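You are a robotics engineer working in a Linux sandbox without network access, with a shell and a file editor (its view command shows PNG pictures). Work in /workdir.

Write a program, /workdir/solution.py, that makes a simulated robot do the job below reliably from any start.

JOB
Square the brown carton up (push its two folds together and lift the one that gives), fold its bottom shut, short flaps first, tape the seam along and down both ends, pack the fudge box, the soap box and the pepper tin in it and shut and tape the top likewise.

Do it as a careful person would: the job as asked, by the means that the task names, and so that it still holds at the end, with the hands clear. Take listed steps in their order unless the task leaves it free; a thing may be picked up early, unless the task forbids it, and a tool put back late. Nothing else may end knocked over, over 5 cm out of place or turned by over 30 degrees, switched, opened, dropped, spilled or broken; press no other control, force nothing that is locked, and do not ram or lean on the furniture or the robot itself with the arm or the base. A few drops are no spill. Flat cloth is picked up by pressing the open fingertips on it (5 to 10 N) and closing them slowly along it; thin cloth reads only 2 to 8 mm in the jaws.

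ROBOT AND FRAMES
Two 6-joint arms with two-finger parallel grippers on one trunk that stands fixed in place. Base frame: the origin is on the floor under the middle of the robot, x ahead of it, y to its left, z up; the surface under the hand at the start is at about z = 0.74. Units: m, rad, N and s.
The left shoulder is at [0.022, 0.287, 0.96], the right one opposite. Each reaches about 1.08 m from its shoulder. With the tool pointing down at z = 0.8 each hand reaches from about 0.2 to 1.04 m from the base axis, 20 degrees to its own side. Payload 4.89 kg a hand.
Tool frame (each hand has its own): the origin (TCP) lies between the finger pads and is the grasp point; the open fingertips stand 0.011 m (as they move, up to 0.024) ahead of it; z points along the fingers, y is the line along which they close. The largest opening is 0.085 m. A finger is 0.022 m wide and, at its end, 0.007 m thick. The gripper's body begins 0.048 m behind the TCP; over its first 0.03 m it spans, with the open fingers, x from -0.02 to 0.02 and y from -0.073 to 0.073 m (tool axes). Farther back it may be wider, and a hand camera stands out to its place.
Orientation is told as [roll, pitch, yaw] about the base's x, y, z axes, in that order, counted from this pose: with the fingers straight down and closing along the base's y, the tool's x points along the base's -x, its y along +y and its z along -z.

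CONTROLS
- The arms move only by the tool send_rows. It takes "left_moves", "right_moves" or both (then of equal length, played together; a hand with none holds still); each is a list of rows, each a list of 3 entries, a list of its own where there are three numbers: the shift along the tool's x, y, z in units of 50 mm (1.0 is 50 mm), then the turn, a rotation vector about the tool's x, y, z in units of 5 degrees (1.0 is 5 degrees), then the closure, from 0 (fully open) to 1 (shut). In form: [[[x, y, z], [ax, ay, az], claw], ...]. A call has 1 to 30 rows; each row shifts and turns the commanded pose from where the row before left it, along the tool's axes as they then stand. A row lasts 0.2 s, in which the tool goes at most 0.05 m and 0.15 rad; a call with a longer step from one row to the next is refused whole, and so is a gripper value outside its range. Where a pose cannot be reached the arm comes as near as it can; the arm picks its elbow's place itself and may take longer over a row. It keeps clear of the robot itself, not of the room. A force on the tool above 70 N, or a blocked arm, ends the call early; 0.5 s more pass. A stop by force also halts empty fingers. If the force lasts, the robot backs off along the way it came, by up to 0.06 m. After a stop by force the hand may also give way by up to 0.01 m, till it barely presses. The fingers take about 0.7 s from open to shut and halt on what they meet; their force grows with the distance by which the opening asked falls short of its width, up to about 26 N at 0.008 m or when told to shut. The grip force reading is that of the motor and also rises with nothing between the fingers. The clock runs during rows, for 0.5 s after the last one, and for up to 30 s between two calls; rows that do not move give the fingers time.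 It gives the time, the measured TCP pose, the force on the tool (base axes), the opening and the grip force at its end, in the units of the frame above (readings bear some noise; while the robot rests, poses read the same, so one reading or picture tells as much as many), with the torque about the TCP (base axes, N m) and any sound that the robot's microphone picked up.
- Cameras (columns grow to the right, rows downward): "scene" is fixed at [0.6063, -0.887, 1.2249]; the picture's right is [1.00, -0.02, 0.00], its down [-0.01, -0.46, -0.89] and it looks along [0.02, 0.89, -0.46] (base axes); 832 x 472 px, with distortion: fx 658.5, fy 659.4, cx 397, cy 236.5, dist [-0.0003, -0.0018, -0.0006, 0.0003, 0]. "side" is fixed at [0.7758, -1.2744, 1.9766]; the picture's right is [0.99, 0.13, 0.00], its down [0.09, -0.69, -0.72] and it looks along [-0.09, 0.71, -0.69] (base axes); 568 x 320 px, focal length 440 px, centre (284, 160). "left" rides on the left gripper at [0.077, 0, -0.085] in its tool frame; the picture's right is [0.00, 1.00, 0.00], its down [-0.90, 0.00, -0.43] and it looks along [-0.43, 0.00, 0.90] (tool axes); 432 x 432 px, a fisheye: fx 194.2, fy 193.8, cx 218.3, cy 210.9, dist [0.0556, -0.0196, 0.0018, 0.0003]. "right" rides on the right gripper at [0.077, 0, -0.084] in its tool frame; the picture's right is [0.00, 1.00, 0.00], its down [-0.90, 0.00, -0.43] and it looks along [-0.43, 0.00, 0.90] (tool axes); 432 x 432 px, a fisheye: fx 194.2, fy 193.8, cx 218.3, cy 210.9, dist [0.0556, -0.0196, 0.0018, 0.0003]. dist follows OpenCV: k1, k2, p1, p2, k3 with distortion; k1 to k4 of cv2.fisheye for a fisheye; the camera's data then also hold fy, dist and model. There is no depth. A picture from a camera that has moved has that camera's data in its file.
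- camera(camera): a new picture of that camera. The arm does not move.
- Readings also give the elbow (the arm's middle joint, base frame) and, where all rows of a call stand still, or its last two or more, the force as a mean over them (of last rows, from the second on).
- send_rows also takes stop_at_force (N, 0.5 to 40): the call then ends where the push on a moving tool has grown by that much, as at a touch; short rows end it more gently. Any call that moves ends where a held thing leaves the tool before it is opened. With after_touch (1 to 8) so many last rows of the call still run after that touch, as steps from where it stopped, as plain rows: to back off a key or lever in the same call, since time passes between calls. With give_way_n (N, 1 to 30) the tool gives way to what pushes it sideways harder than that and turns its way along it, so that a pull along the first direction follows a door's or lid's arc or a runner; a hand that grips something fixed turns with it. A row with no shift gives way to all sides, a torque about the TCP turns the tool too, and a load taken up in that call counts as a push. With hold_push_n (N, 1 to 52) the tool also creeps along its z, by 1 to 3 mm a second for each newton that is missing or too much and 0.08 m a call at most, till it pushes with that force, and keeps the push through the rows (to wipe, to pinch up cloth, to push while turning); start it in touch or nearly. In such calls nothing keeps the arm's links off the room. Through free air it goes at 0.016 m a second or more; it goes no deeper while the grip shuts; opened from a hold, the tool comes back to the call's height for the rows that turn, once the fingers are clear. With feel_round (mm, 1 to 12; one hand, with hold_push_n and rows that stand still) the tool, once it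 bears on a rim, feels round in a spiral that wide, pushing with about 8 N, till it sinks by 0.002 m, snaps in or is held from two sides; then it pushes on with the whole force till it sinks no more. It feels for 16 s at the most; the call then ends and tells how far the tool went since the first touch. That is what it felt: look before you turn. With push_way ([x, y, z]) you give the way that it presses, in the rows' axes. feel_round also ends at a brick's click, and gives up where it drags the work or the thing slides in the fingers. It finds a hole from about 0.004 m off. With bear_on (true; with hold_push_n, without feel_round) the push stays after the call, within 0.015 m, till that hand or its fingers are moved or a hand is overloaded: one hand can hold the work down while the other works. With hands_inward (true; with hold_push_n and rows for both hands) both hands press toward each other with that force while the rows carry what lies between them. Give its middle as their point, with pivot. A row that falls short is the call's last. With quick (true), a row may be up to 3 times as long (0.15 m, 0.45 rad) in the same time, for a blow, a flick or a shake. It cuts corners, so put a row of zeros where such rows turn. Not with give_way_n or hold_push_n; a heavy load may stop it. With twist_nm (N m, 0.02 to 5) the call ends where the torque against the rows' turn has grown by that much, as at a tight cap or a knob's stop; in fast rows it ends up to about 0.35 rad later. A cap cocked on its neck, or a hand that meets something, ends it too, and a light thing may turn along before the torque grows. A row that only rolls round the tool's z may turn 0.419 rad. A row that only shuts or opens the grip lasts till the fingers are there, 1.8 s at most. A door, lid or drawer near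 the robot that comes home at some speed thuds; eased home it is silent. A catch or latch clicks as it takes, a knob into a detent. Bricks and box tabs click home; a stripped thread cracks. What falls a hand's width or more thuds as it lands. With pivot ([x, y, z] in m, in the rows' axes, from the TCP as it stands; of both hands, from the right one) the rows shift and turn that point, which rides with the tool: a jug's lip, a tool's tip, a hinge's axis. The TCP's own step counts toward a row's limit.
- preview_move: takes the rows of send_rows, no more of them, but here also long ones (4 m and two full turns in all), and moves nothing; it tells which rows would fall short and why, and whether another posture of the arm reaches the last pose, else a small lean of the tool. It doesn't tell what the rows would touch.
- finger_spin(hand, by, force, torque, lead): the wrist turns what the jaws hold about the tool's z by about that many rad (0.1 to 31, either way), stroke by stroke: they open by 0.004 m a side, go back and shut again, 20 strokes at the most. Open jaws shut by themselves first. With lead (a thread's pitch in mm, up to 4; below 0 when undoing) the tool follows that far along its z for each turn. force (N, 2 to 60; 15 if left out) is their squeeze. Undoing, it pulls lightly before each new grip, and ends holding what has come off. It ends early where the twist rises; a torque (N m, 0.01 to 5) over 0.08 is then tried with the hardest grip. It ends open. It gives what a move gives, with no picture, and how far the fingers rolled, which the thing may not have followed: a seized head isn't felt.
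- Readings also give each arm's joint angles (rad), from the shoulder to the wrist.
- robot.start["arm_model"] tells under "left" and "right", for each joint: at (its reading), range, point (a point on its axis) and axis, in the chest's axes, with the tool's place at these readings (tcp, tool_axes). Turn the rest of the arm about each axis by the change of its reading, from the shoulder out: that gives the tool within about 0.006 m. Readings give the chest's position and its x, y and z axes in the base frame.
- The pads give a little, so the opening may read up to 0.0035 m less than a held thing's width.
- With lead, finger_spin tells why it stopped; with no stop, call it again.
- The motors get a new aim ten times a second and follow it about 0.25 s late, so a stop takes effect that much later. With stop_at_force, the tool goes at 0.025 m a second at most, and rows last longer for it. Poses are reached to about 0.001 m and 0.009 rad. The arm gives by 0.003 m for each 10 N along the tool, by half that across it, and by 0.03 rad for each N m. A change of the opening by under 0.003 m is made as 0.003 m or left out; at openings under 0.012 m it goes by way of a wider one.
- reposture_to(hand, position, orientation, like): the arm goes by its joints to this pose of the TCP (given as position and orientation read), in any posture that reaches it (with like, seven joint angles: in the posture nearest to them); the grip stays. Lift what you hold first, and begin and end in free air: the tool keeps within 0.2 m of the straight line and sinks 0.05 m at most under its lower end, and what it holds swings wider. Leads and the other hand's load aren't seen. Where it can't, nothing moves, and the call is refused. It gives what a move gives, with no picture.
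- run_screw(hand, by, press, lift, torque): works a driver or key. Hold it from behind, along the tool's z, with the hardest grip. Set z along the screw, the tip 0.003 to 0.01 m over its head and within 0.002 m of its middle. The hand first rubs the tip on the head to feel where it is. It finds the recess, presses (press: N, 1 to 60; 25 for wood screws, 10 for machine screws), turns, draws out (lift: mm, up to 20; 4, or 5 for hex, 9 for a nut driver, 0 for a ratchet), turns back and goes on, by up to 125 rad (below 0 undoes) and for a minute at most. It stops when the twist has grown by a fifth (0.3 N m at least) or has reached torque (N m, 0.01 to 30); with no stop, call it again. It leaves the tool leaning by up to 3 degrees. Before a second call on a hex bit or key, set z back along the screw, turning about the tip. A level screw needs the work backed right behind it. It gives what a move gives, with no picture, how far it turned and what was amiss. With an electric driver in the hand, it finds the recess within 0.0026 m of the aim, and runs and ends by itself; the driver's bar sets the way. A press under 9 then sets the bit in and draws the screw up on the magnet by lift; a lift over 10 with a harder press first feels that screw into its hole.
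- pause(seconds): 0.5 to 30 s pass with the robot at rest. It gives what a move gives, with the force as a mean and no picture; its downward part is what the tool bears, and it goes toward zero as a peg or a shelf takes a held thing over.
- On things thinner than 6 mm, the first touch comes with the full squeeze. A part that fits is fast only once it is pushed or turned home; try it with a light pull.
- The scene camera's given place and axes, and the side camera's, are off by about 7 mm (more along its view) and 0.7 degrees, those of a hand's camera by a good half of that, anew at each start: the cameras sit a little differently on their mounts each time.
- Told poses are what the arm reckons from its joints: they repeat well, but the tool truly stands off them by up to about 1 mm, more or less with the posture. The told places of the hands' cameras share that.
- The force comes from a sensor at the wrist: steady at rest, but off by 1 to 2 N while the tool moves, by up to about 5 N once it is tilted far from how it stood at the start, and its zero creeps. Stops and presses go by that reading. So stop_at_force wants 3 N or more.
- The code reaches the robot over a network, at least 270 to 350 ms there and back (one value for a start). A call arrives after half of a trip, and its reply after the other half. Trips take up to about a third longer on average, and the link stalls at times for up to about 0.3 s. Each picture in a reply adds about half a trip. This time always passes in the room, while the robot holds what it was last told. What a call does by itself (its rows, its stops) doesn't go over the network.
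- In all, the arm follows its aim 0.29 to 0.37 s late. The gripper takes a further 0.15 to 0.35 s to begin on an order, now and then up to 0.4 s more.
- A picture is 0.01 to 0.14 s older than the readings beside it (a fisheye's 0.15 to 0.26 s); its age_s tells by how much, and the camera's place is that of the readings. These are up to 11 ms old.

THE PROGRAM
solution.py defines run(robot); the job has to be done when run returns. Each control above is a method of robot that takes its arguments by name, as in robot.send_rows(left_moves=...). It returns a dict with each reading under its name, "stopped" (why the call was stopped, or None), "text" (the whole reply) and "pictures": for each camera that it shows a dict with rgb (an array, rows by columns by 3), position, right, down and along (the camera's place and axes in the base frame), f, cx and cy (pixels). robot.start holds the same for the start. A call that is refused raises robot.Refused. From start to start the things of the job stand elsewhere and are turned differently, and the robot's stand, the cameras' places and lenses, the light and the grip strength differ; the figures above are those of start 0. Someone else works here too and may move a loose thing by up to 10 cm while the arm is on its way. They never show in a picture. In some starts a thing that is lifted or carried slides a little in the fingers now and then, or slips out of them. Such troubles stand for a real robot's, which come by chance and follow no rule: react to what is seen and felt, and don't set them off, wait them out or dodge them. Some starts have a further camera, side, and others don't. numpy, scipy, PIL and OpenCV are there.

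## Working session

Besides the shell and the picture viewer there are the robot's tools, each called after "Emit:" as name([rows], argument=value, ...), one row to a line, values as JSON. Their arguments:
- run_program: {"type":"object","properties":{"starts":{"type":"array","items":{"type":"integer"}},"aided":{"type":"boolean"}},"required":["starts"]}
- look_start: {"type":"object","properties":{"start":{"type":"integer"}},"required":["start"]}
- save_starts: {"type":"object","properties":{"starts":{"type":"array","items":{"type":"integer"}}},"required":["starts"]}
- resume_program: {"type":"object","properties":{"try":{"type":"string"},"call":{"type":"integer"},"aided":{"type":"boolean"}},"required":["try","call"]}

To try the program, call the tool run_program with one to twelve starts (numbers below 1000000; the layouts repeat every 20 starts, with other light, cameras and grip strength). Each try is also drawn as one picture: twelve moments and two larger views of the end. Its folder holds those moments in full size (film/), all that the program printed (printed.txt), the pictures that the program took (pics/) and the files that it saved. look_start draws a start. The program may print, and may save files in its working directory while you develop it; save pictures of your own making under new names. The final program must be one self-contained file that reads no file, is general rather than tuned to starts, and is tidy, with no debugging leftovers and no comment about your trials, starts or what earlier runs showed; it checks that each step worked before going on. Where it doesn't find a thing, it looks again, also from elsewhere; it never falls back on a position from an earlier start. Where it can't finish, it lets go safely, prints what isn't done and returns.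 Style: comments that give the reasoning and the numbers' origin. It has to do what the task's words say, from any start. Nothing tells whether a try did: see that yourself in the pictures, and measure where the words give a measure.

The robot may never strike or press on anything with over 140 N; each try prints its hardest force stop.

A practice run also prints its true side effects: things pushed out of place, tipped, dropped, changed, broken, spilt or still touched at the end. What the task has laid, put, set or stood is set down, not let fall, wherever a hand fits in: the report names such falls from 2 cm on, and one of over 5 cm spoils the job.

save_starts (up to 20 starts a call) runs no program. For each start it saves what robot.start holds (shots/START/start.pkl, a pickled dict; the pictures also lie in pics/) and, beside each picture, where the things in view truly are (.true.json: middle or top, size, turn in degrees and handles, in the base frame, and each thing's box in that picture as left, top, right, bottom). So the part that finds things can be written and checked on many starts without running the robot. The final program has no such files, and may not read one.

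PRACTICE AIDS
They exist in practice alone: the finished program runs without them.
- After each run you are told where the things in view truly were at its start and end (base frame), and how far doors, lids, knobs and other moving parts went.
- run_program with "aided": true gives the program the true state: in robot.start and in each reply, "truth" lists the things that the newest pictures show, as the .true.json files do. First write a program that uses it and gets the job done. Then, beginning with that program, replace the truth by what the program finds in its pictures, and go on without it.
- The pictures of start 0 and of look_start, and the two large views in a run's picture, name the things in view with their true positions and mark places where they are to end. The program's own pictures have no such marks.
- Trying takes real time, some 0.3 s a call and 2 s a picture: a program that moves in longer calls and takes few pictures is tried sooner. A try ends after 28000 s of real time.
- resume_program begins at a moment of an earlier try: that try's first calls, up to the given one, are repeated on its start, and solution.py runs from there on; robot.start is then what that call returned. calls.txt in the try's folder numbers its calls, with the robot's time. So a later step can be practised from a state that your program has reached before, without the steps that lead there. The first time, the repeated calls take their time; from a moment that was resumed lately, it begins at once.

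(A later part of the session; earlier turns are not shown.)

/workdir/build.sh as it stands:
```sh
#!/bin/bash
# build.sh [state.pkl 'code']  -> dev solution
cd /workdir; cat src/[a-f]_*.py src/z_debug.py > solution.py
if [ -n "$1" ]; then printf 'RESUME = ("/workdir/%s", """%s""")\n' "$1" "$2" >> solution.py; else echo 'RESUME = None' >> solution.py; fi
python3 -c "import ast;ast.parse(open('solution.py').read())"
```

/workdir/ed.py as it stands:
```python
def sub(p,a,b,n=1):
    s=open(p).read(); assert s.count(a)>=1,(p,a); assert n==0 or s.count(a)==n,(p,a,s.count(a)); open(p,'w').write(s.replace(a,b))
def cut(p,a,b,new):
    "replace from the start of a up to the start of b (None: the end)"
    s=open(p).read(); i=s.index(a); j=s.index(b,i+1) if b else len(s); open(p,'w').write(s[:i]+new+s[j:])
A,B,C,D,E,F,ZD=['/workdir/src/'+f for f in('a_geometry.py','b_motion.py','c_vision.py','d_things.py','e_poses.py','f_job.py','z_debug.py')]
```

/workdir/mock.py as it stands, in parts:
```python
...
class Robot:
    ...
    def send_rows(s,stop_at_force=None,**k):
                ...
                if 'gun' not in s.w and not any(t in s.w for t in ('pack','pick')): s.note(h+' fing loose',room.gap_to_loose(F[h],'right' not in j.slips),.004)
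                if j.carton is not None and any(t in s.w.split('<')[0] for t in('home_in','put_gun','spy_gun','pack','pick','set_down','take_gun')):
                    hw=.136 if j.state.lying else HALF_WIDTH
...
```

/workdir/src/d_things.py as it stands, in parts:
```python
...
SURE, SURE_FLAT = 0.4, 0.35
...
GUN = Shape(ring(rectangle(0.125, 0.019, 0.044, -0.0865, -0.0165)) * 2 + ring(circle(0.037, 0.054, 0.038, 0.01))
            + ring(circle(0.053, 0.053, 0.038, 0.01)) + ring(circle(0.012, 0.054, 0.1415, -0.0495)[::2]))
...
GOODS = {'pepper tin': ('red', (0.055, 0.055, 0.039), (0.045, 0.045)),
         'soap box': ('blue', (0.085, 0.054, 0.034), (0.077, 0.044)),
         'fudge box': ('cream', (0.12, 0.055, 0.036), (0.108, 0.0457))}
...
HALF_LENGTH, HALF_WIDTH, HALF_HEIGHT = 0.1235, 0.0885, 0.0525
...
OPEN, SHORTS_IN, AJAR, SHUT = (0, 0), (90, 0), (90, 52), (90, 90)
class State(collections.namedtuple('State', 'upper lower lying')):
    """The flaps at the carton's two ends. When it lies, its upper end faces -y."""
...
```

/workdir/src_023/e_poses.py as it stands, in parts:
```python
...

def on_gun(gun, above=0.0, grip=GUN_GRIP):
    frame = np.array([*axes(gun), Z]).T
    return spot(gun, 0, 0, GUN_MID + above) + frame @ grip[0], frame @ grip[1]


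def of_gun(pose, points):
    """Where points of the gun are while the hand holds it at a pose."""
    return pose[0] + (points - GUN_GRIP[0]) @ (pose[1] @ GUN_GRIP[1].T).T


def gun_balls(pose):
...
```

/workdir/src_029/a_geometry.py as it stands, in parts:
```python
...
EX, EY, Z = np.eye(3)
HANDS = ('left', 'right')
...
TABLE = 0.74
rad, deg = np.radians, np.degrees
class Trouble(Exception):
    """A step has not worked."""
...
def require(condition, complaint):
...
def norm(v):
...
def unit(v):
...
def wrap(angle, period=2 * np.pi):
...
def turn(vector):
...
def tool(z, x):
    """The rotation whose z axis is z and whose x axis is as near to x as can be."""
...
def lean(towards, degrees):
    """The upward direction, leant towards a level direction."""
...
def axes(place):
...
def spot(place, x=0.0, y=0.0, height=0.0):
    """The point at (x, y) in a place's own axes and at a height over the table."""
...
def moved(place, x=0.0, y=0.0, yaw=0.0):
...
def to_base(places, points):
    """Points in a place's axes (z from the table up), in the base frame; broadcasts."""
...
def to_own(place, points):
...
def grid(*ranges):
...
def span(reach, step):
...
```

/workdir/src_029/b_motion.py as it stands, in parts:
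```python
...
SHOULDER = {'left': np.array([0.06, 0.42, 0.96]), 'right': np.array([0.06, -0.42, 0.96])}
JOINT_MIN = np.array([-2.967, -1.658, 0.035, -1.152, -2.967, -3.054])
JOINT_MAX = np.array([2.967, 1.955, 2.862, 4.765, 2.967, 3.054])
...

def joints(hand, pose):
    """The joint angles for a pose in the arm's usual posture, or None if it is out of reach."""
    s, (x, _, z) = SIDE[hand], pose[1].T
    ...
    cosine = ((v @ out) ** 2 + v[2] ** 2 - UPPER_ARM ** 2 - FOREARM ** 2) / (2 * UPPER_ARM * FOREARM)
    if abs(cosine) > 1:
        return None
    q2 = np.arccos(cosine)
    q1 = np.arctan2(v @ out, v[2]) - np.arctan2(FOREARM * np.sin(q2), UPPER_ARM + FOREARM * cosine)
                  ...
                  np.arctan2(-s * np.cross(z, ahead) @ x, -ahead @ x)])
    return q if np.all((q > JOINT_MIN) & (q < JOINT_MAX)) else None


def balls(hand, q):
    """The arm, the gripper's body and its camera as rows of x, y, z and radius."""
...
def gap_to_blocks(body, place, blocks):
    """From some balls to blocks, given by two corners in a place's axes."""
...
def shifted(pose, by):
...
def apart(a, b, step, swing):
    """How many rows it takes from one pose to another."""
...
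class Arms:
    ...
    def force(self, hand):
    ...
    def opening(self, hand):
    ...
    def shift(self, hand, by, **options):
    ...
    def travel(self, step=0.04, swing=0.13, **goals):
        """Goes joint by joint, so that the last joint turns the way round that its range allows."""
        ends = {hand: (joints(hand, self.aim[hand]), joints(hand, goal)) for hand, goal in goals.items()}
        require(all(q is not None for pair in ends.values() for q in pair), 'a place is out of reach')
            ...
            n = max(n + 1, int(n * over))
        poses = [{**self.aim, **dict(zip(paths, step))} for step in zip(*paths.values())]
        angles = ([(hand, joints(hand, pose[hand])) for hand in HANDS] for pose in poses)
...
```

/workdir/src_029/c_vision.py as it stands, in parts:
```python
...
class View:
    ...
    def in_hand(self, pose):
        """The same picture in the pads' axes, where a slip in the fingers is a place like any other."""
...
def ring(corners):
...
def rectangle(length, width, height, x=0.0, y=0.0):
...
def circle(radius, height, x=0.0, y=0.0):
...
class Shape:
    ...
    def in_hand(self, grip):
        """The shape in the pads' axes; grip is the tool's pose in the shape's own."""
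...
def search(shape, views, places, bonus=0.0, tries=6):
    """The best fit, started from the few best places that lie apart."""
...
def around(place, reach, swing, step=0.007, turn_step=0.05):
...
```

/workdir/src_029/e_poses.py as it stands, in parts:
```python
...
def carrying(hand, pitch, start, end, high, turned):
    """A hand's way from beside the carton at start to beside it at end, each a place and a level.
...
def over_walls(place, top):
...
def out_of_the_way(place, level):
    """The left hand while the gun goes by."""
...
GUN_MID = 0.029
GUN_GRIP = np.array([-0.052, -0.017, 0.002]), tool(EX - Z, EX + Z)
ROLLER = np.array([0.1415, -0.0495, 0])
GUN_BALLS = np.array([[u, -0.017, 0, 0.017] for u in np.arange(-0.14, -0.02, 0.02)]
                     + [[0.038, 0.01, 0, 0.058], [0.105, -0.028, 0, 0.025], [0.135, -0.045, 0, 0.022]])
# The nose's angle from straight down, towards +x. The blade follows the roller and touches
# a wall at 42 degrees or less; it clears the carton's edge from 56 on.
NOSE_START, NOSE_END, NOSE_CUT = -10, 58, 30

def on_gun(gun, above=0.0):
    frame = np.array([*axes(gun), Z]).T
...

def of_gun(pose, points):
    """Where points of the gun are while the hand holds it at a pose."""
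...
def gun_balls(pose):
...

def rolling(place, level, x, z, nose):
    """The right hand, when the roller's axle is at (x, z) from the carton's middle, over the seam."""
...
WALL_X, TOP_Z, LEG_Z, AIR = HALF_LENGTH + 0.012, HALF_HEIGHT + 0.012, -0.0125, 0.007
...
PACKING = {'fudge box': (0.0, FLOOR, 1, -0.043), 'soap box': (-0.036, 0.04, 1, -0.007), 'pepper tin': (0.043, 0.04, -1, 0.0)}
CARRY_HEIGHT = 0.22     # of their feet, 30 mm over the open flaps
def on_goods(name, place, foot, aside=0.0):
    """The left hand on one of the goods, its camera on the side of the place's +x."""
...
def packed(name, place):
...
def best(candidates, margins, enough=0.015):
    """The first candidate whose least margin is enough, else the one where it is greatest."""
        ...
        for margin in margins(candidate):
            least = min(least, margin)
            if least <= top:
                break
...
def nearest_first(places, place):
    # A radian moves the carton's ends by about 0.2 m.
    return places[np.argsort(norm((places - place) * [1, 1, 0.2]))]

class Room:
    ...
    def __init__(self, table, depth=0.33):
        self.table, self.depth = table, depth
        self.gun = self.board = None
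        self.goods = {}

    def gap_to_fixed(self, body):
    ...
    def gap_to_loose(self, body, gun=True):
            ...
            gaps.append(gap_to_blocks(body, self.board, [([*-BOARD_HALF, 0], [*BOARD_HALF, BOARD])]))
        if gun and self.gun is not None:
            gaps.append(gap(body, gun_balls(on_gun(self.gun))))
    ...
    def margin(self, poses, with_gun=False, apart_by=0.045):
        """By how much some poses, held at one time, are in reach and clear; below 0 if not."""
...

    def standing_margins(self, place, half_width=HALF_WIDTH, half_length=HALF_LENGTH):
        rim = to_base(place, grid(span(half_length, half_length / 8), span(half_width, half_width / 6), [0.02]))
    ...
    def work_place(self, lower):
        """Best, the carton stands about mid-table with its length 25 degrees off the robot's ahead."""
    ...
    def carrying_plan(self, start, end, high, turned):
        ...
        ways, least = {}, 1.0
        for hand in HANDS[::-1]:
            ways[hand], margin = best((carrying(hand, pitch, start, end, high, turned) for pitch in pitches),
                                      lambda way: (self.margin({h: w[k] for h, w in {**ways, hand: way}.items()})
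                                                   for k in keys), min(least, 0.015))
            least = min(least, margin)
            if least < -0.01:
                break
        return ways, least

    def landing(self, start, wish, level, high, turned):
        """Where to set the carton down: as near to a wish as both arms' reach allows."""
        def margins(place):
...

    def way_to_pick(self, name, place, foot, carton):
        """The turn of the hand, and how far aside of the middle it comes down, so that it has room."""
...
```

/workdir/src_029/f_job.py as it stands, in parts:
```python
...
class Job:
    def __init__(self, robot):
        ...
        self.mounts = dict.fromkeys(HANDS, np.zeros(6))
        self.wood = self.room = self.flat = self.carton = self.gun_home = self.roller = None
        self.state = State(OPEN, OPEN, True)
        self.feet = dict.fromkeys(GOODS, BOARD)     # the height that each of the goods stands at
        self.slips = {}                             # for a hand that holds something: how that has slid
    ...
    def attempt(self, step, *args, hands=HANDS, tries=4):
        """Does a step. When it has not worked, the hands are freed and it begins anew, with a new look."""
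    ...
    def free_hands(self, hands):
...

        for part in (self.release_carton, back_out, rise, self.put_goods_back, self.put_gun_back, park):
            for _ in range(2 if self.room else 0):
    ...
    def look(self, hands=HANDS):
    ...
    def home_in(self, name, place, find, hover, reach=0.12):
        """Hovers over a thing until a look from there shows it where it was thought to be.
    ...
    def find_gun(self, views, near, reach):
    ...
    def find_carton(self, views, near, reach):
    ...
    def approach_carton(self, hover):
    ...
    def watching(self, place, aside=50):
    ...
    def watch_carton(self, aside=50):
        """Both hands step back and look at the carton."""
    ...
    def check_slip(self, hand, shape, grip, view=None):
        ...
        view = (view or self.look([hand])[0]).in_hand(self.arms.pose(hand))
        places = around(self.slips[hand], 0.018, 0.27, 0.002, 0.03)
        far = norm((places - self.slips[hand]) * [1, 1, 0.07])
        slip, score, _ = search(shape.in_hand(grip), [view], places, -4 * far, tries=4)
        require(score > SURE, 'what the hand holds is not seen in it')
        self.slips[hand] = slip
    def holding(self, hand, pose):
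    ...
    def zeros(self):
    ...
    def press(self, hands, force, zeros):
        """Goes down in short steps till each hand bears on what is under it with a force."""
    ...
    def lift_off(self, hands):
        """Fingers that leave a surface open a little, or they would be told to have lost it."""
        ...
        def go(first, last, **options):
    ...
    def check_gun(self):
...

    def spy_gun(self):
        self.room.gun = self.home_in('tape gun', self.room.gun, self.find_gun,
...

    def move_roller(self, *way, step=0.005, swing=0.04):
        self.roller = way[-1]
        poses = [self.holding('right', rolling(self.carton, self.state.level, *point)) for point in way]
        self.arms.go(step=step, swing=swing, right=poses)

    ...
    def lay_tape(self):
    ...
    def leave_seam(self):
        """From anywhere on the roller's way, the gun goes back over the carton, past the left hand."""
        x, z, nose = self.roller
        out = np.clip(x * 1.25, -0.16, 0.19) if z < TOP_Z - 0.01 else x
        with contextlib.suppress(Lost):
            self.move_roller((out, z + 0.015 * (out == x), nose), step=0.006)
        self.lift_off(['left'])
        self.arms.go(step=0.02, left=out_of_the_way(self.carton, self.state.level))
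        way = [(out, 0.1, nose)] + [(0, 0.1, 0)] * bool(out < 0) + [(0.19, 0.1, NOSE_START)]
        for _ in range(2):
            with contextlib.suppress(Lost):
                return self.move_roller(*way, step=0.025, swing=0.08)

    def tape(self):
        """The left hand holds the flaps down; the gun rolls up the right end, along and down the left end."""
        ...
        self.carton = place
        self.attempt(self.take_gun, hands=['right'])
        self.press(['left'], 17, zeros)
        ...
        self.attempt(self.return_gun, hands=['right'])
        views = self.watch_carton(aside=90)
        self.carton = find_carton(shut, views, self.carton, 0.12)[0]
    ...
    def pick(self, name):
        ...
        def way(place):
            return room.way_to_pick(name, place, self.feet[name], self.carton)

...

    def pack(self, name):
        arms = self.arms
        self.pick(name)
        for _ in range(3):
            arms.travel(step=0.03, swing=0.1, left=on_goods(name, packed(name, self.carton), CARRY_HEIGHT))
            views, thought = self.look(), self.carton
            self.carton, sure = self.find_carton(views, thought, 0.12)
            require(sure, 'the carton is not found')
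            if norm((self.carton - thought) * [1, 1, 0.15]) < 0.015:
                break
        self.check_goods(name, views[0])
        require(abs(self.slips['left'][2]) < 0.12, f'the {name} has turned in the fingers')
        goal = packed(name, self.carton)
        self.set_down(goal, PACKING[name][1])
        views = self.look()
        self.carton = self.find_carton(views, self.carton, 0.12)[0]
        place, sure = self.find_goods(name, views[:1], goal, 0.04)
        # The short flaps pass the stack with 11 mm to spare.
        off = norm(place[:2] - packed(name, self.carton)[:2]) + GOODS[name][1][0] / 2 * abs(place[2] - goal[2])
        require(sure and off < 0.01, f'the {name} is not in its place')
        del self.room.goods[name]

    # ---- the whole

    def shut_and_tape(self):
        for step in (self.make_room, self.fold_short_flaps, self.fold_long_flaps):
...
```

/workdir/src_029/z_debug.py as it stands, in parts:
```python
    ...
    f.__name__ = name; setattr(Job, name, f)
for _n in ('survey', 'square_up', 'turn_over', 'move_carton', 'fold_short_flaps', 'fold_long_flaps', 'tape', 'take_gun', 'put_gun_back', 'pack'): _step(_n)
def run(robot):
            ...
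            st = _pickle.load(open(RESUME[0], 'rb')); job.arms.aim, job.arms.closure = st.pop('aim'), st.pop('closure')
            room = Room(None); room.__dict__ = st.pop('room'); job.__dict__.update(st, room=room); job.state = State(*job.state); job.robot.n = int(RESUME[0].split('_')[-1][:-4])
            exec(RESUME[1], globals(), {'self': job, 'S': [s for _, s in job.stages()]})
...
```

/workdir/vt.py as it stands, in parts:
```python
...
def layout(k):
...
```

View /workdir/v/a.png

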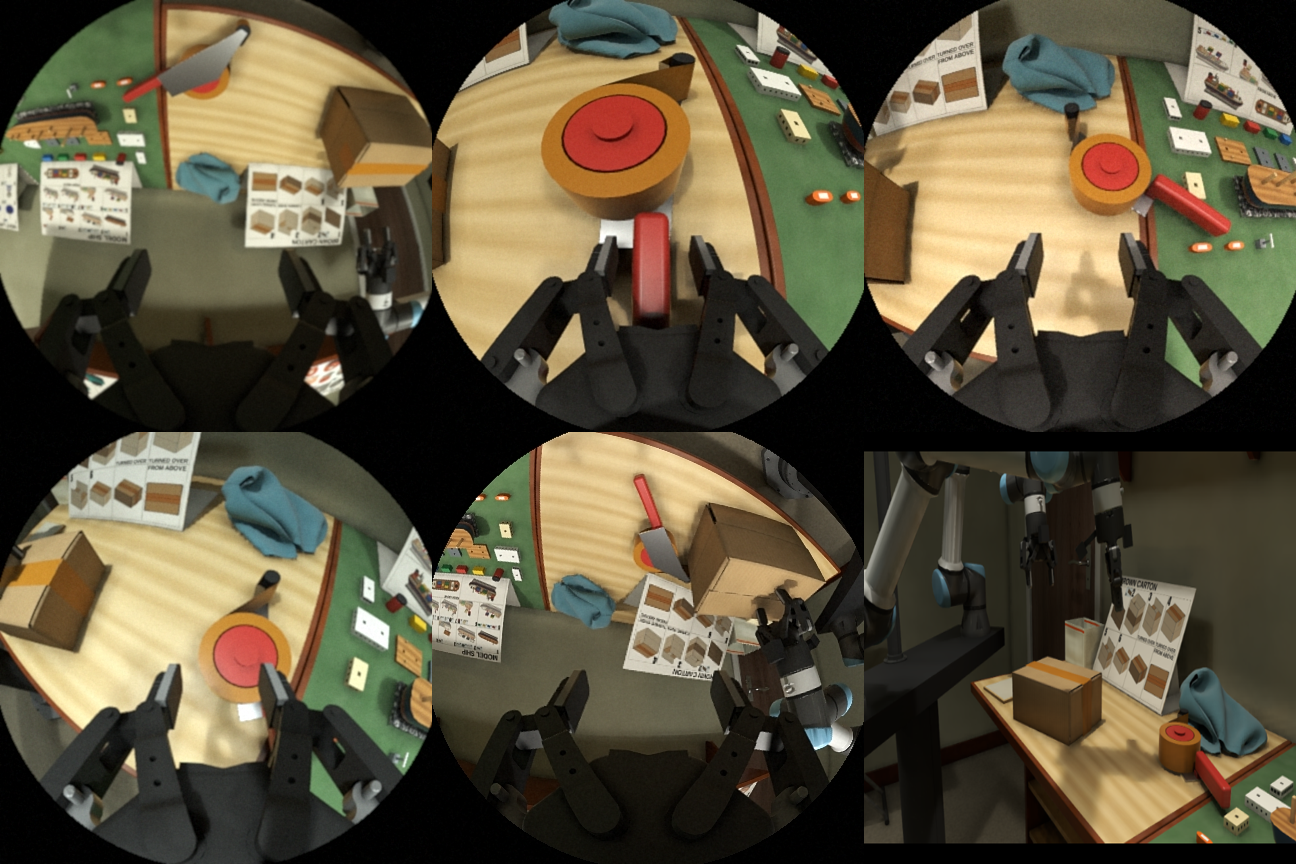

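```bash
cd /workdir && python3 - <<'E'
from ed import *
# --- kinematics: a start pose at a joint's end is still a start
sub(B,'''def joints(hand, pose):
    """The joint angles for a pose in the arm's usual posture, or None if it is out of reach."""''','''def joints(hand, pose, slack=0.0):
    """The joint angles for a pose in the arm's usual posture, or None if it is out of reach."""''')
sub(B,"""    if abs(cosine) > 1:
        return None
    q2 = np.arccos(cosine)""","""    if abs(cosine) > 1 + slack:
        return None
    q2 = np.arccos(np.clip(cosine, -1, 1))""")
sub(B,"np.all((q > JOINT_MIN) & (q < JOINT_MAX))","np.all((q > JOINT_MIN - slack) & (q < JOINT_MAX + slack))")
sub(B,"(joints(hand, self.aim[hand]), joints(hand, goal))","(joints(hand, self.aim[hand], 0.1), joints(hand, goal))")
sub(B,"def balls(hand, q):",'''def unbroken(hand, poses):
    """Whether the arm can go through some poses without unwinding its last joint on the way."""
    angles = [joints(hand, pose) for pose in poses]
    return all(q is not None for q in angles) and np.abs(np.diff(angles, axis=0)).max() < np.pi


def balls(hand, q):''')
# --- gun geometry
sub(E,"GUN_GRIP = np.array([-0.052, -0.017, 0.002]), tool(EX - Z, EX + Z)\n","""GUN_GRIP = np.array([-0.052, -0.017, 0.002]), tool(EX - Z, EX + Z)
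# Where that grip is out of reach, another one serves to move it.
GUN_GRIPS = [GUN_GRIP] + [(GUN_GRIP[0], tool(-lean(-EX, leant), camera * EX))
                          for leant, camera in ((20, 1), (0, 1), (0, -1), (20, -1), (-20, -1))]
""")
sub(E,"# The nose's angle from","""GUN_HULL = np.vstack([points for w in (-GUN_MID, GUN_MID) for points in (
    circle(0.053, w, 0.038, 0.01), circle(0.014, w, *ROLLER[:2]), rectangle(0.125, 0.019, w / 2, -0.0865, -0.0165))])
GUN_LOW = 0.012     # how high it is carried
# The nose's angle from""")
cut(E,"def on_gun(gun, above=0.0):","def of_gun",'''def on_gun(gun, above=0.0, grip=GUN_GRIP):
    frame = np.array([*axes(gun), Z]).T
    return spot(gun, 0, 0, GUN_MID + above) + frame @ grip[0], frame @ grip[1]


def level_way(gun, goal, grip=GUN_GRIP):
    return [on_gun(place, GUN_LOW, grip) for place in np.linspace(gun, np.r_[goal[:2], gun[2] + wrap(goal[2] - gun[2])], 6)]


''')
sub(E,"def rolling(place",'''def standing_up(gun):
    """Half a turn about the hand's own axis takes the gun from its side to nose down.

    It is heavy and the next table is near, so it stays low, where a fall does no harm.
    Only the nose is kept higher, since the tape's end would stick to the table.
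    """
    position, rotation = on_gun(gun)
    for angle in range(15, 181, 15):
        pose = position, rotation @ turn(-rad(angle) * Z)
        lowest = of_gun(pose, GUN_HULL)[:, 2].min() - TABLE
        yield shifted(pose, (np.interp(angle, [90, 150], [GUN_LOW, 0.045]) - lowest) * Z)


def rolling(place''')
# --- room
sub(E,"        self.gun = self.board = None\n        self.goods = {}\n",'''        self.gun = self.board = self.carton = None
        self.goods = {}

    def for_handling(self, name, carton, state):
        """The room without a thing that is to be handled, and with the carton's walls in it."""
        room = copy.copy(self)
        room.goods = {other: place for other, place in self.goods.items() if other != name}
        room.gun = None if name == 'tape gun' else self.gun
        room.carton = carton, [(np.minimum(a, b), np.maximum(a, b) + state.top * Z)
                               for a, b in ring(rectangle(2 * HALF_LENGTH, 2 * HALF_WIDTH, 0))]
        return room
''')
sub(E,"        if gun and self.gun is not None:","        if self.carton is not None:\n            gaps.append(gap_to_blocks(body, *self.carton))\n        if gun and self.gun is not None:")
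sub(E,"    def standing_margins(self",'''    def way_margins(self, hand, way):
        yield 1.0 if unbroken(hand, way) else -1.0
        for pose in way:
            yield self.margin({hand: pose})

    def standing_margins(self''')
cut(E,"        for hand in HANDS[::-1]:\n            ways[hand]","            least = min(least, margin)\n            if least < -0.01",'''        for hand in HANDS[::-1]:
            first, last = (over_walls(place, level + 0.136)[hand] for place, level in (start, end))

            def margins(way):
                yield 1.0 if unbroken(hand, [first, way[0], way[11], way[-1], last]) else -1.0
                for k in keys:
                    yield self.margin({h: w[k] for h, w in {**ways, hand: way}.items()})

            ways[hand], margin = best((carrying(hand, pitch, start, end, high, turned) for pitch in pitches),
                                      margins, min(least, 0.015))
''')
cut(E,"    def way_to_pick(self",None,'''    def way_to_pick(self, name, place, foot):
        """The turn of the hand, and how far aside of the middle it comes down, so that it has room."""
        def margins(way):
            for height in (foot, foot + 0.06, CARRY_HEIGHT):
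                yield self.margin({'left': on_goods(name, way[0], height, way[1]) + (0,)})

        turns = span(np.pi, np.pi / 6) if name == 'pepper tin' else [0, np.pi]
        outward = unit(spot(place) - SHOULDER['left'])
        places = sorted((moved(place, yaw=yaw) for yaw in turns), key=lambda p: axes(p)[0] @ outward)
        return best(((p, aside) for aside in (0, -0.009, 0.009) for p in places), margins, 0.008)[0]

    def way_to_move_gun(self, gun, goal):
        """A grip for the lying gun, and how near to a goal it brings it."""
        def margins(way):
            grip, end = way
            return self.way_margins('right', [on_gun(gun, 0.1, grip), *level_way(gun, end, grip), on_gun(end, 0.1, grip)])

        far = np.r_[goal[:2] - gun[:2], wrap(goal[2] - gun[2])]
        return best(((grip, gun + part * far) for part in (1, 0.5, 0.2) for grip in GUN_GRIPS), margins, 0.003)[0]

    def place_to_raise_gun(self, gun):
        """The nearest place where its nose swings clear of the carton."""
        def margins(place):
            way = [on_gun(place, GUN_LOW), *standing_up(place)][::2]
            yield min(gap_to_blocks(gun_balls(pose), *self.carton) for pose in way)
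            yield from self.way_margins('right', way)

        spots = grid(np.arange(0.72, 0.85, 0.02), [0.14, 0.18], rad(np.arange(55, 100, 10)))
        places = np.c_[to_base(self.table, spots * [1, 1, 0])[:, :2], self.table[2] + spots[:, 2]]
        return best(np.vstack([gun, nearest_first(places, gun)]), margins, 0.012)[0]
''')
sub(E,"    return places[np.argsort(norm((places - place) * [1, 1, 0.2]))]","    return places[np.argsort(norm(wrap(places - place) * [1, 1, 0.2]))]")
# --- job
sub(F,"(self.release_carton, back_out, rise, self.put_goods_back, self.put_gun_back, park)","(self.release_carton, self.put_gun_back, back_out, rise, self.put_goods_back, park)")
cut(F,"        places = around(self.slips[hand], 0.018","        require(score > SURE, 'what the hand holds",
"""        places = around(self.slips[hand], 0.045, 0.27, 0.0025, 0.045)
        far = norm((places - self.slips[hand]) * [1, 1, 0.07])
        slip, score, _ = search(shape.in_hand(grip), [view], places, -np.minimum(4 * far, 0.07))
""")
cut(F,"    def spy_gun(self):","    def move_roller",'''    def gun_room(self):
        return self.room.for_handling('tape gun', self.carton, self.state)

    def spy_gun(self):
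        def hover(gun):
            return {'right': on_gun(gun, 0.1, self.gun_room().way_to_move_gun(gun, gun)[0]) + (0.4,)}

        self.put_gun_back()
        self.room.gun = self.home_in('tape gun', self.room.gun, self.find_gun, hover)
        if self.gun_home is None:
            self.gun_home = self.room.gun
        return self.room.gun

    def grip_gun(self, gun, grip):
        arms = self.arms
        arms.travel(right=on_gun(gun, 0.1, grip))
        arms.go(step=0.025, right=on_gun(gun, 0.05, grip))
        require(not arms.go(touch=8, step=0.005, right=on_gun(gun, 0, grip)), 'the hand has come down on the tape gun')
        seen, sure = self.find_gun(self.look(['right']), gun, 0.03)
        require(grip is not GUN_GRIP or sure and norm((seen - gun) * [1, 1, 0.06]) < 0.01,
                'the tape gun is not between the fingers')
        arms.grip('right', 1)
        self.slips['right'] = np.zeros(3)
        require(0.015 < arms.opening('right') < 0.028, "the tape gun's handle is not in the jaws")

    def release_gun(self):
        arms = self.arms
        if arms.opening('right') > 0.012:
            arms.shift('right', -(GUN_LOW + 0.012) * Z, touch=6, step=0.003)
        arms.grip('right', 0.4)
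        del self.slips['right']
        self.gun_way = []
        arms.shift('right', 0.05 * Z, step=0.015)
        arms.shift('right', max(0, TABLE + 0.13 - arms.aim['right'][0][2]) * Z)

    def move_gun(self, gun, goal):
        """Carries the gun on its side."""
        grip, goal = self.gun_room().way_to_move_gun(gun, goal)
        self.grip_gun(gun, grip)
        self.arms.go(step=0.012, swing=0.07, right=level_way(gun, goal, grip))
        self.room.gun = goal
        self.release_gun()

    def take_gun(self):
        """Picks the gun up and turns it nose down."""
        arms, room = self.arms, self.gun_room()
        for _ in range(4):
            gun = self.spy_gun()
            place = room.place_to_raise_gun(gun)
            grip, goal = room.way_to_move_gun(gun, place)
            if grip is GUN_GRIP and np.allclose(goal[:2], place[:2]):
                break
            self.move_gun(gun, place)
        else:
            raise Trouble('the tape gun cannot be brought within reach')
        zero = arms.force('right')
        self.grip_gun(gun, grip)
        self.gun_way = level_way(gun, place)[::1 if norm(place - gun) else 6] + list(standing_up(place))
        arms.go(step=0.012, swing=0.09, right=self.gun_way)
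        require((zero - self.zeros()['right'])[2] > 3, 'the tape gun has not come up')
        self.check_gun()

    def put_gun_back(self):
        """Takes the gun back along the way that it came."""
        arms = self.arms
        if self.roller is not None:
            self.leave_seam()
        if 'right' not in self.slips:
            return
        if self.gun_way and arms.opening('right') > 0.012:
            with contextlib.suppress(Trouble):
                self.check_gun()
            way = [self.holding('right', pose) for pose in self.gun_way]
            nearest = np.argmin([apart(arms.aim['right'], pose, 0.1, 0.1) for pose in way])
            arms.go(step=0.025, swing=0.09, right=way[nearest])
            arms.go(step=0.012, swing=0.09, right=way[nearest::-1])
        self.release_gun()

    def return_gun(self):
        """The gun has to end where it was taken from, also if it has been dropped."""
        for _ in range(4):
            gun = self.spy_gun()
            if norm(gun[:2] - self.gun_home[:2]) < 0.025 and abs(wrap(gun[2] - self.gun_home[2])) < 0.25:
                self.gun_home = None
                return
            self.move_gun(gun, self.gun_home)
        raise Trouble('the tape gun is not in its place')

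''')
sub(F,"self.gun_home = self.roller = None\n","self.gun_home = self.roller = None\n        self.gun_way = []                           # the poses through which the gun was picked up\n")
cut(F,"        x, z, nose = self.roller\n","    def tape(self):",'''        x, z, nose = self.roller
        out = np.clip(x * 1.25, -0.16, 0.19) if z < TOP_Z - 0.01 else x
        self.move_roller((out, z + 0.015 * (out == x), nose), step=0.006)
        self.lift_off(['left'])
        self.arms.go(step=0.02, left=out_of_the_way(self.carton, self.state.level))
        way = [(out, 0.11, nose)] + [(0, 0.11, 0)] * bool(out < 0) + [(0.19, 0.11, NOSE_START)]
        self.move_roller(*way, step=0.02, swing=0.08)
        self.roller = None
        self.arms.shift('left', 0.06 * Z)

''')
sub(F,'''        self.roller = way[-1]
        poses = [self.holding('right', rolling(self.carton, self.state.level, *point)) for point in way]
        self.arms.go(step=step, swing=swing, right=poses)''','''        for self.roller in way:
            pose = self.holding('right', rolling(self.carton, self.state.level, *self.roller))
            self.arms.go(step=step, swing=swing, right=pose)''')
cut(F,"        self.attempt(self.take_gun, hands=['right'])","        views = self.watch_carton(aside=90)","""        self.attempt(self.take_gun, hands=['right'], tries=6)
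        self.press(['left'], 17, zeros)
        self.move_roller((0.19, max(LEG_Z, 0.057 - level), NOSE_START), step=0.02, swing=0.08)
        self.check_gun()
        self.lay_tape()
        self.attempt(self.return_gun, hands=['right'], tries=6)
""")
# --- packing
sub(F,"            return room.way_to_pick(name, place, self.feet[name], self.carton)","            return room.for_handling(name, self.carton, self.state).way_to_pick(name, place, self.feet[name])")
cut(F,"    def pack(self, name):","    # ---- the whole",'''    def pack(self, name):
        def over(place):
            return on_goods(name, packed(name, place), CARRY_HEIGHT)

        self.approach_carton(lambda place: {**self.watching(place), 'left': over(place) + (0,)})
        self.pick(name)
        self.arms.travel(step=0.03, swing=0.1, left=over(self.carton))
        # The goods fill the left camera's picture, so the right one tells whether the carton is still there.
        left, right = self.look()
        place, sure = self.find_carton([right], self.carton, 0.12)
        require(not sure or norm((place - self.carton) * [1, 1, 0.15]) < 0.025, 'the carton has been moved')
        self.check_goods(name, left)
        require(abs(self.slips['left'][2]) < 0.12, f'the {name} has turned in the fingers')
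        goal = packed(name, self.carton)
        self.set_down(goal, PACKING[name][1])
        views = self.look()
        self.carton = self.find_carton(views, self.carton, 0.12)[0]
        place, sure = self.find_goods(name, views[:1], goal, 0.04)
        # The short flaps pass the stack with 11 mm to spare; across the carton there is more room.
        along, across, _ = np.abs(to_own(packed(name, self.carton), spot(place)))
        across += GOODS[name][1][0] / 2 * abs(place[2] - goal[2])
        require(sure and across < 0.01 and along < 0.016, f'the {name} is not in its place')
        del self.room.goods[name]

''')
E
grep -n "move_roller(" src/f_job.py
```

```text
479:    def move_roller(self, *way, step=0.005, swing=0.04):
488:        self.move_roller(np.r_[point[:2] + AIR * normal, point[2]], step=0.01)
495:                self.move_roller(np.r_[axle + off * normal - force * give(nose) @ normal, nose])
507:        self.move_roller(*[(x, z, NOSE_START) for x, z in ROUND_THE_EDGE])
519:        self.move_roller(*[(-x, z, NOSE_END) for x, z in ROUND_THE_EDGE[::-1]])
534:        self.move_roller((out, z + 0.015 * (out == x), nose), step=0.006)
538:        self.move_roller(*way, step=0.02, swing=0.08)
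555:        self.move_roller((0.19, max(LEG_Z, 0.057 - level), NOSE_START), step=0.02, swing=0.08)
```

```bash
cd /workdir && sed -i "s/any(t in s.w.split('<')\[0\] for t in('home_in','put_gun','spy_gun','pack','pick','set_down','take_gun'))/any(t in s.w.split('<')[0] for t in('home_in','put_gun','spy_gun','pack','pick','set_down','take_gun','grip_gun','release_gun'))/" mock.py && (timeout 500 python3 -u mock.py 0 1 2 3 4 5 6 7 8 9 > v/m1.txt 2>&1 & timeout 500 python3 -u mock.py 10 11 12 13 14 15 16 17 18 19 > v/m2.txt 2>&1; wait; cat v/m1.txt v/m2.txt | cut -c1-110| head -70)
```

```text
 0 800s carries 3 cpu 9
 1 811s carries 4 cpu 9
 2 812s carries 4 cpu 8
 3 825s carries 4 cpu 9
 4 828s carries 4 cpu 10
 5 825s carries 4 cpu 11
 6 880s carries 6 cpu 14
    watch_carton:144<tape:559 T right fing loose -7
 7 810s carries 4 cpu 9
      left fixed ball 24 -22
 8 823s carries 4 cpu 8
    pick:601<pack:636 T left fixed ball 32 -2
 9 822s carries 4 cpu 9
 10 811s carries 4 cpu 8
 11 802s carries 3 cpu 6
    square_up:239  right fing loose 1
 12 810s carries 4 cpu 8
 13 811s carries 4 cpu 8
 14 823s carries 4 cpu 9
 15 833s carries 4 cpu 11
 16 784s carries 3 cpu 14
 17 828s carries 4 cpu 10
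      left fixed ball 24 -12
 18 808s carries 4 cpu 8
      left fixed ball 24 -0
 19 821s carries 4 cpu 10
      left fixed ball 17 -2
```

```bash
cd /workdir && python3 - <<'E'
from ed import *
sub(B,"        poses = [{**self.aim,","""        for path in paths.values():
            floor = min(path[0][0][2], path[-1][0][2])      # turning joints would let the hand dip
            path[:] = [shifted(pose, max(0, floor - pose[0][2]) * Z) for pose in path]
        poses = [{**self.aim,""")
E
python3 mock.py 6 8 19
cat > t23.py <<'E'
from vt import *
import re
for run in sys.argv[1:]:
  last=np.zeros(3); out=[]
  for r in seen(run):
    if r['name']=='gun': last=np.zeros(3)
    if r['name'].startswith('slip') and 'gun' in r['name']:
        v=views(r)[0].in_hand(r['extra']); sh=GUN.in_hand((GUN_GRIP[0]+GUN_MID*Z,GUN_GRIP[1]))
        places=around(last,.045,.27,.0025,.045); far=norm((places-last)*[1,1,.07]); t=time.time()
        p,s,n=search(sh,[v],places,-np.minimum(4*far,.07)); last=p
        tr=[l for l in open(f'runs/{run}/log.txt') if l.split()[1]==str(r['n']) and 'true dz' in l][0].split('true dz dx')[1].strip()
        tr=np.array(re.findall(r'-?\d+',tr),float); e=p[:2]*1e3-tr[:2]
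        out.append('%.2f:%.0f,%.0f,%.0f'%(s,*e,deg(p[2])))
  print(run,'%.1fs'%(time.time()-t),*out)
E
python3 t23.py 029_start4 029_start17 029_start7 029_start3
```

```text
 6 880s carries 6 cpu 13
 8 823s carries 4 cpu 8
    pick:601<pack:636 T left fixed ball 32 -2
 19 821s carries 4 cpu 10
      left fixed ball 17 -2
029_start4 0.4s 0.61:0,0,1 0.60:1,-1,1 0.64:-1,-1,1 0.51:8,-4,5 0.60:4,-5,3 0.61:3,-6,3 0.63:-1,-1,1 0.59:-1,-1,1 0.64:1,-0,2 0.50:6,-4,4 0.60:1,-4,2 0.64:1,-5,2 0.62:2,-2,3 0.61:1,-2,3 0.62:-1,-1,3 0.53:5,-3,4 0.60:1,-3,-0 0.60:1,-3,-0 0.53:3,-1,1
029_start17 0.4s 0.57:-0,1,-2 0.59:1,-1,-2 0.60:-0,0,-2 0.42:4,-3,0 0.58:-15,18,-23 0.61:-15,17,-23 0.53:3,-3,2 0.55:4,-3,2 0.58:3,-3,2 0.44:9,-6,5
029_start7 0.4s 0.64:-3,2,-3 0.64:-2,2,-2 0.61:-0,-0,-1 0.56:4,-1,0 0.63:4,-3,0 0.60:3,-1,-2 0.67:-3,3,-3 0.65:-3,3,-3 0.61:-1,2,-3 0.59:2,-1,-1 0.63:2,0,-4 0.59:2,-0,-3 0.61:-3,1,-2 0.60:-2,1,-2 0.55:1,1,-2 0.56:4,-1,1
029_start3 0.4s 0.56:3,-0,1 0.57:3,0,1 0.59:1,-0,0 0.52:7,-3,4 0.61:-2,-1,-2 0.59:-3,-1,-2 0.54:-0,1,-2 0.53:0,2,-1 0.59:0,2,-1 0.51:3,-1,0 0.61:-3,-2,-1 0.59:-1,-2,-1
```

```bash
cd /workdir && python3 - <<'E'
from ed import *
sub(ZD,"room.__dict__ = st.pop('room')","room.__dict__.update(st.pop('room'))")
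sub(ZD,"'take_gun', 'put_gun_back', 'pack')","'take_gun', 'move_gun', 'put_gun_back', 'pack')")
E
grep ">> tape" runs/029_start17/log.txt | head -1; ./build.sh runs/029_start17/state_122.pkl 'self.attempt(self.tape, tries=3); [s() for s in S[3:]]'
```

```text
 263 122 >> tape
```

Emit:
resume_program(try="029_start17", call=122, aided=true)

```text
start 17: the program ran to its end; ended at 833 s after 274 calls; force stops 0; side effects: none; picture: runs/030_start17/film.png
truly, at the start (base frame, m): brown carton middle [0.647, -0.104, 0.742], turned -39.0 degrees; fudge box middle [0.404, 0.011, 0.767], turned -41.0 degrees; brown carton inside top [0.619, -0.139, 0.828], turned -39.0 degrees; soap box middle [0.476, 0.095, 0.766], turned -41.0 degrees; pepper tin middle [0.548, 0.178, 0.768], turned -41.0 degrees; open gear bag middle [0.654, 0.35, 0.794]; brown carton back bottom flap middle [0.72, -0.284, 0.752], turned to 0.0 degrees (shut 90.0, open 0.0); brown carton front bottom flap middle [0.588, -0.177, 0.742], turned to 0.0 degrees (shut 90.0, open 0.0); brown carton right bottom flap middle [0.75, -0.303, 0.745], turned to -0.0 degrees (shut 90.0, open 0.0); brown carton left bottom flap middle [0.563, -0.152, 0.749], turned to 0.0 degrees (shut 90.0, open 0.0); brown carton back wall middle [0.779, -0.211, 0.752], turned to 178.0 degrees (shut 90.0, open 0.0); carton leaflet middle [0.901, 0.126, 0.873], turned -40.0 degrees; brown carton right wall middle [0.807, -0.233, 0.745], turned to 2.0 degrees (shut 90.0, open 0.0); brown carton left wall middle [0.62, -0.082, 0.749], turned to 2.0 degrees (shut 90.0, open 0.0); narrow board middle [0.476, 0.095, 0.744], turned -41.0 degrees; brown carton left top flap middle [0.677, -0.012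, 0.749], turned to 0.0 degrees (shut 90.0, open 0.0)
truly, at the end (base frame, m): brown carton middle [0.581, -0.208, 0.876], turned -28.0 degrees; fudge box middle [0.404, 0.011, 0.767], turned -41.0 degrees; brown carton inside top [0.621, -0.131, 0.921], turned -28.0 degrees; soap box middle [0.476, 0.095, 0.766], turned -41.0 degrees; pepper tin middle [0.548, 0.178, 0.768], turned -41.0 degrees; brown carton left bottom flap middle [0.553, -0.097, 0.923], turned to 90.0 degrees (shut 90.0, open 0.0); brown carton back bottom flap middle [0.646, -0.095, 0.927], turned to 90.3 degrees (shut 90.0, open 0.0); brown carton left wall middle [0.516, -0.075, 0.876], turned to 88.3 degrees (shut 90.0, open 0.0); brown carton back wall middle [0.666, -0.057, 0.876], turned to 91.7 degrees (shut 90.0, open 0.0); brown carton front bottom flap middle [0.601, -0.17, 0.927], turned to 90.3 degrees (shut 90.0, open 0.0); brown carton right wall middle [0.731, -0.189, 0.876], turned to 88.3 degrees (shut 90.0, open 0.0); brown carton right bottom flap middle [0.694, -0.168, 0.92], turned to 93.7 degrees (shut 90.0, open 0.0); brown carton left top flap middle [0.516, -0.075, 0.787], turned to 0.0 degrees (shut 90.0, open 0.0); brown carton back top flap middle [0.666, -0.057, 0.783], turned to 0.9 degrees (shut 90.0, open 0.0); brown carton right top flap middle [0.731, -0.189, 0.787], turned to 0.0 degrees (shut 90.0, open 0.0); red tape gun middle [0.981, -0.368, 0.769], turned 116.0 degrees
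truly, parts that move: brown carton back bottom flap turns from 90 (shut) to 0 (open) degrees: 0 at the start, 0 to 90.3 on the way, 90.3 at the end; brown carton front bottom flap turns from 90 (shut) to 0 (open) degrees: 0 at the start, 0 to 90.3 on the way, 90.3 at the end; brown carton right bottom flap turns from 90 (shut) to 0 (open) degrees: -0 at the start, -0 to 155.5 on the way, 93.7 at the end; brown carton left bottom flap turns from 90 (shut) to 0 (open) degrees: 0 at the start, 0 to 145.9 on the way, 90 at the end; brown carton back wall turns from 90 (shut) to 0 (open) degrees: 178 at the start, 45.7 to 178 on the way, 91.7 at the end; brown carton right wall turns from 90 (shut) to 0 (open) degrees: 2 at the start, 2 to 134.3 on the way, 88.3 at the end; brown carton left wall turns from 90 (shut) to 0 (open) degrees: 2 at the start, 2 to 134.3 on the way, 88.3 at the end; brown carton left top flap turns from 90 (shut) to 0 (open) degrees: 0 at the start, 0 to 0 on the way, 0 at the end
take gun, try 1: what the hand held has left it
return gun, try 1: what the hand held has left it
return gun, try 2: a place is out of reach
return gun, try 3: a place is out of reach
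return gun, try 4: a place is out of reach
return gun, try 5: a place is out of reach
return gun, try 6: a place is out of reach
tape, try 1: a place is out of reach
take gun, try 1: a place is out of reach
take gun, try 2: a place is out of reach
take gun, try 3: a place is out of reach
take gun, try 4: a place is out of reach
take gun, try 5: a place is out of reach
take gun, try 6: a place is out of reach
tape, try 2: a place is out of reach
take gun, try 1: a place is out of reach
take gun, try 2: a place is out of reach
take gun, try 3: a place is out of reach
take gun, try 4: a place is out of reach
take gun, try 5: a place is out of reach
take gun, try 6: a place is out of reach
tape, try 3: a place is out of reach
FAILED Trouble('a place is out of reach')
```

```bash
cd /workdir && cat > lg.sh <<'E'
#!/bin/bash
# lg.sh run from count
grep -v "roll \|'touch'\]$\|(old)" runs/$1/log.txt | sed 's/<return_gun<tape//; s/<lay_tape<tape//; s/; the commanded pose.*//; s/the held thing left the tool/LEFT/' | cut -c1-${4:-140} | tail -n +${2:-1} | head -${3:-40}
E
chmod +x lg.sh; ./lg.sh 030_start17 1 34; grep "roll " runs/030_start17/log.txt | tail -9 | cut -c1-120
```

```text
 264 122 >> tape
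 268 126 find_carton<tape carton 0.51/123 moved [0 1 -0.4] err [-1 1 -0.4] Bbf52 fbf52 rbf94
 284 137 tape carton 0.37/103 moved [0 -3 -0.1] err [-1 -2 -0.5] rbf94
 284 137 >> take_gun
 294 140 spy_gun<take_gun<tape gun 0.53/48 True  moved [-5 -28 6.5] err [-0 1 -0.3]
 297 143 spy_gun<take_gun<tape gun 0.62/56 True  moved [-3 -2 0.9] err [-3 -1 0.6]
 305 148 grip_gun<take_gun<tape gun 0.60/50 True  moved [-0 -1 0.9] err [-3 -2 1.5]
 308 150   ! take_gun<tape ['stopped in row 13 (right hand): LEFT
 312 150 PRINT take gun, try 1: what the hand held has left it
 312 150 >> put_gun_back
 324 156 >> take_gun
 330 159 spy_gun<take_gun<tape gun 0.63/52 True  moved [-11 -6 16.6] err [-2 -1 0.2]
 334 162 spy_gun<take_gun<tape gun 0.62/58 True  moved [-0 0 -0.1] err [-3 -1 0.1]
 341 167 grip_gun<take_gun<tape gun 0.62/50 True  moved [-0 0 -0.3] err [-3 -1 -0.2]
 357 173 check_gun<take_gun<tape slip 0.50/46 [5.  0.6 1.6] true dz dx [2. 2. 0.]
 366 179 check_gun<tape slip 0.53/46 [5.  0.9 1.6] true dz dx [ 2.  3. -0.]
 370 182 check_gun<land slip 0.56/46 [4.1 0.9 1.4] true dz dx [ 1.  3. -0.]
 389 195 check_gun<land slip 0.57/46 [4.5 0.6 1.8] true dz dx [ 1.  3. -0.]
 451 227 check_gun<land slip 0.41/46 [ 9.2 -2.4  4.4] true dz dx [2. 3. 0.]
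 467 238   ! move_roller<roll ['heard: snap']
 468 238 >> put_gun_back
 486 247 check_gun<put_gun_back<spy_gun<return_gu slip 0.50/46 [5.7 0.8 2.8] true dz dx [1. 4. 0.]
 490 249   ! put_gun_back<spy_gun ['stopped in row 30 (right hand): LEFT
 497 249 PRINT return gun, try 1: what the hand held has left it
 497 249 >> put_gun_back
 516 258 spy_gun gun 0.68/56 True  moved [15 -39 40.2] err [1 -0 0.3]
 516 258 PRINT return gun, try 2: a place is out of reach
 531 264 spy_gun gun 0.65/56 True  moved [15 -40 40.3] err [0 -0 0.4]
 531 264 PRINT return gun, try 3: a place is out of reach
 547 270 spy_gun gun 0.66/56 True  moved [15 -40 40.2] err [0 -0 0.3]
 547 270 PRINT return gun, try 4: a place is out of reach
 562 276 spy_gun gun 0.67/56 True  moved [15 -40 40.2] err [0 -0 0.4]
 562 276 PRINT return gun, try 5: a place is out of reach
 577 282 spy_gun gun 0.65/56 True  moved [15 -40 40.2] err [0 -0 0.4]
 458 232    roll -128 46 n58 at [-133.   -2.   43.] F [-3.2 -1.2  5.4] FL [-2.  1. 16.] 1
 459 233    roll -127 29 n58 at [-132.   -2.   25.] F [-4.  -1.1  6.6] FL [-1.  0. 16.] 1
 461 234    roll -126 9 n58 at [-132.   -2.    5.] F [-4.9 -1.3  6.2] FL [-2.  1. 16.] 1
 463 235    roll -126 -8 n58 at [-132.   -2.  -12.] F [-5.2 -1.4  6.3] FL [-2.  1. 16.] 0
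 465 236    roll -125 -8 n50 at [-131.   -2.  -12.] F [-3.9 -1.2  4.3] FL [-1.  1. 16.] 0
 467 237    roll -124 -8 n47 at [-131.   -2.  -13.] F [-4.3 -1.2  4.9] FL [-2.  1. 16.] 0
 468 238    roll -124 -9 n44 at [-130.   -3.  -12.] F [-5.4 -1.2  5.4] FL [-0.  1. 16.] 0
 470 239    roll -154 -9 n44 at [-154.   -2.   -9.] F [ 1.2 -1.   5.4] FL [-1.  1. 16.] 0
 484 244    roll 190 110 n-10 at [191.  -0. 109.] F [-1.9 -0.9  5.5] FL [-0.  1. -1.] 0
```

```bash
cd /workdir && python3 - <<'E'
from ed import *
cut(E,"GUN_GRIP = np.array","ROLLER =","""GUN_GRIP = np.array([-0.052, -0.017, 0.002]), tool(EX - Z, EX + Z), 1.0
# Where that grip is out of reach, another one slides the gun. A hand that leans 27 degrees across
# the handle reaches 0.1 m farther; its jaws stay 0.033 m apart, or they would tip the gun.
GUN_GRIPS = [GUN_GRIP] + [(GUN_GRIP[0] + [-0.01, 0.01 * across, 0.016 * abs(across)],
                           tool(-lean(-EX, leant) - across * EY, camera * EX), 0.63 if across else 1.0)
                          for across in (0, -0.5, 0.5) for leant, camera in ((20, 1), (0, 1), (0, -1), (-20, -1))]
""")
cut(E,"def level_way","def of_gun",'''def level_way(gun, goal, above, grip=GUN_GRIP):
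    return [on_gun(gun + part * wrap(goal - gun), above, grip) for part in np.linspace(0, 1, 6)]


''')
cut(E,"            grip, end = way\n","    def place_to_raise_gun",'''            grip, end = way
            poses = [on_gun(gun, 0.1, grip), *level_way(gun, end, 0, grip), on_gun(end, 0.1, grip)]
            return self.way_margins('right', poses)

        ways = ((grip, gun + part * wrap(goal - gun)) for part in (1, 0.5, 0.2) for grip in GUN_GRIPS)
        return best(ways, margins, 0.003)[0]

''')
cut(F,"        arms.grip('right', 1)\n","    def take_gun",'''        arms.grip('right', grip[2])
        self.slips['right'] = np.zeros(3)
        require(grip[2] < 1 or 0.015 < arms.opening('right') < 0.028, "the tape gun's handle is not in the jaws")

    def release_gun(self):
        arms = self.arms
        arms.grip('right', 0.4)
        del self.slips['right']
        self.gun_way = []
        arms.shift('right', 0.05 * Z, step=0.015)
        arms.shift('right', max(0, TABLE + 0.13 - arms.aim['right'][0][2]) * Z)

    def move_gun(self, gun, goal):
        grip, goal = self.gun_room().way_to_move_gun(gun, goal)
        self.grip_gun(gun, grip)
        self.arms.go(step=0.008, swing=0.06, right=level_way(gun, goal, 0.001, grip))
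        self.room.gun = goal
        self.release_gun()

''')
sub(F,"level_way(gun, place)[::1 if norm(place - gun) else 6]","level_way(gun, place, GUN_LOW)[::1 if norm(place - gun) else 6]")
sub(F,"            arms.go(step=0.012, swing=0.09, right=way[nearest::-1])\n","            arms.go(step=0.012, swing=0.09, right=way[nearest::-1])\n            arms.shift('right', -2 * GUN_LOW * Z, touch=6, step=0.003)\n")
E
cat > t24.py <<'E'
from vt import *
import collections
res=collections.Counter()
for k in range(20):
    r,l=layout(k); c=r.work_place(OPEN); R=r.for_handling('tape gun',c,State(AJAR,OPEN,False)); out=[]
    for dx,dy,dyaw in ((.02,-.04,60),(.04,-.03,90),(0,0,30),(.07,.07,0),(-.1,0,0),(0,-.1,0),(-.05,0,-60),(-.03,-.05,140),(-.03,0,-120)):
        g=moved(r.gun,dx,dy,rad(dyaw)); n=0; ok=False
        for n in range(4):
            p=R.place_to_raise_gun(g); grip,goal=R.way_to_move_gun(g,p)
            m=min(R.way_margins('right',[on_gun(g,.1,grip),*level_way(g,goal,0,grip),on_gun(goal,.1,grip)]))
            if m<-.005: break
            if grip is GUN_GRIP and np.allclose(goal[:2],p[:2]): ok=True; break
            g=goal
        out.append(str(n) if ok else 'X%d'%n)
    print(k,*out,end=' | ')
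E
time python3 t24.py
```

```text
0 1 1 0 0 0 0 1 1 1 | 1 1 1 0 0 0 1 0 X0 1 | 2 1 1 0 0 0 1 1 X0 1 | 3 1 2 1 0 0 1 0 X0 1 | 4 1 1 0 0 0 1 1 X0 1 | 5 1 1 0 0 0 0 1 X0 1 | 6 0 0 0 0 X3 0 X3 0 X3 | 7 1 1 0 0 0 1 1 X0 1 | 8 1 1 0 0 0 X3 1 1 1 | 9 1 1 0 0 0 1 1 1 1 | 10 1 1 0 0 0 1 1 1 1 | 11 0 1 0 0 0 0 1 1 1 | 12 1 1 0 0 0 1 1 X0 1 | 13 1 1 0 0 0 1 1 X0 1 | 14 1 1 0 0 0 0 1 X0 1 | 15 1 1 0 0 0 0 1 X0 1 | 16 1 1 1 0 0 1 1 X0 1 | 17 1 1 0 0 0 1 1 X0 1 | 18 1 1 0 0 0 1 1 X0 1 | 19 1 1 1 0 0 1 0 X1 1 | 
real	0m16.881s
user	0m16.920s
sys	0m0.036s
```

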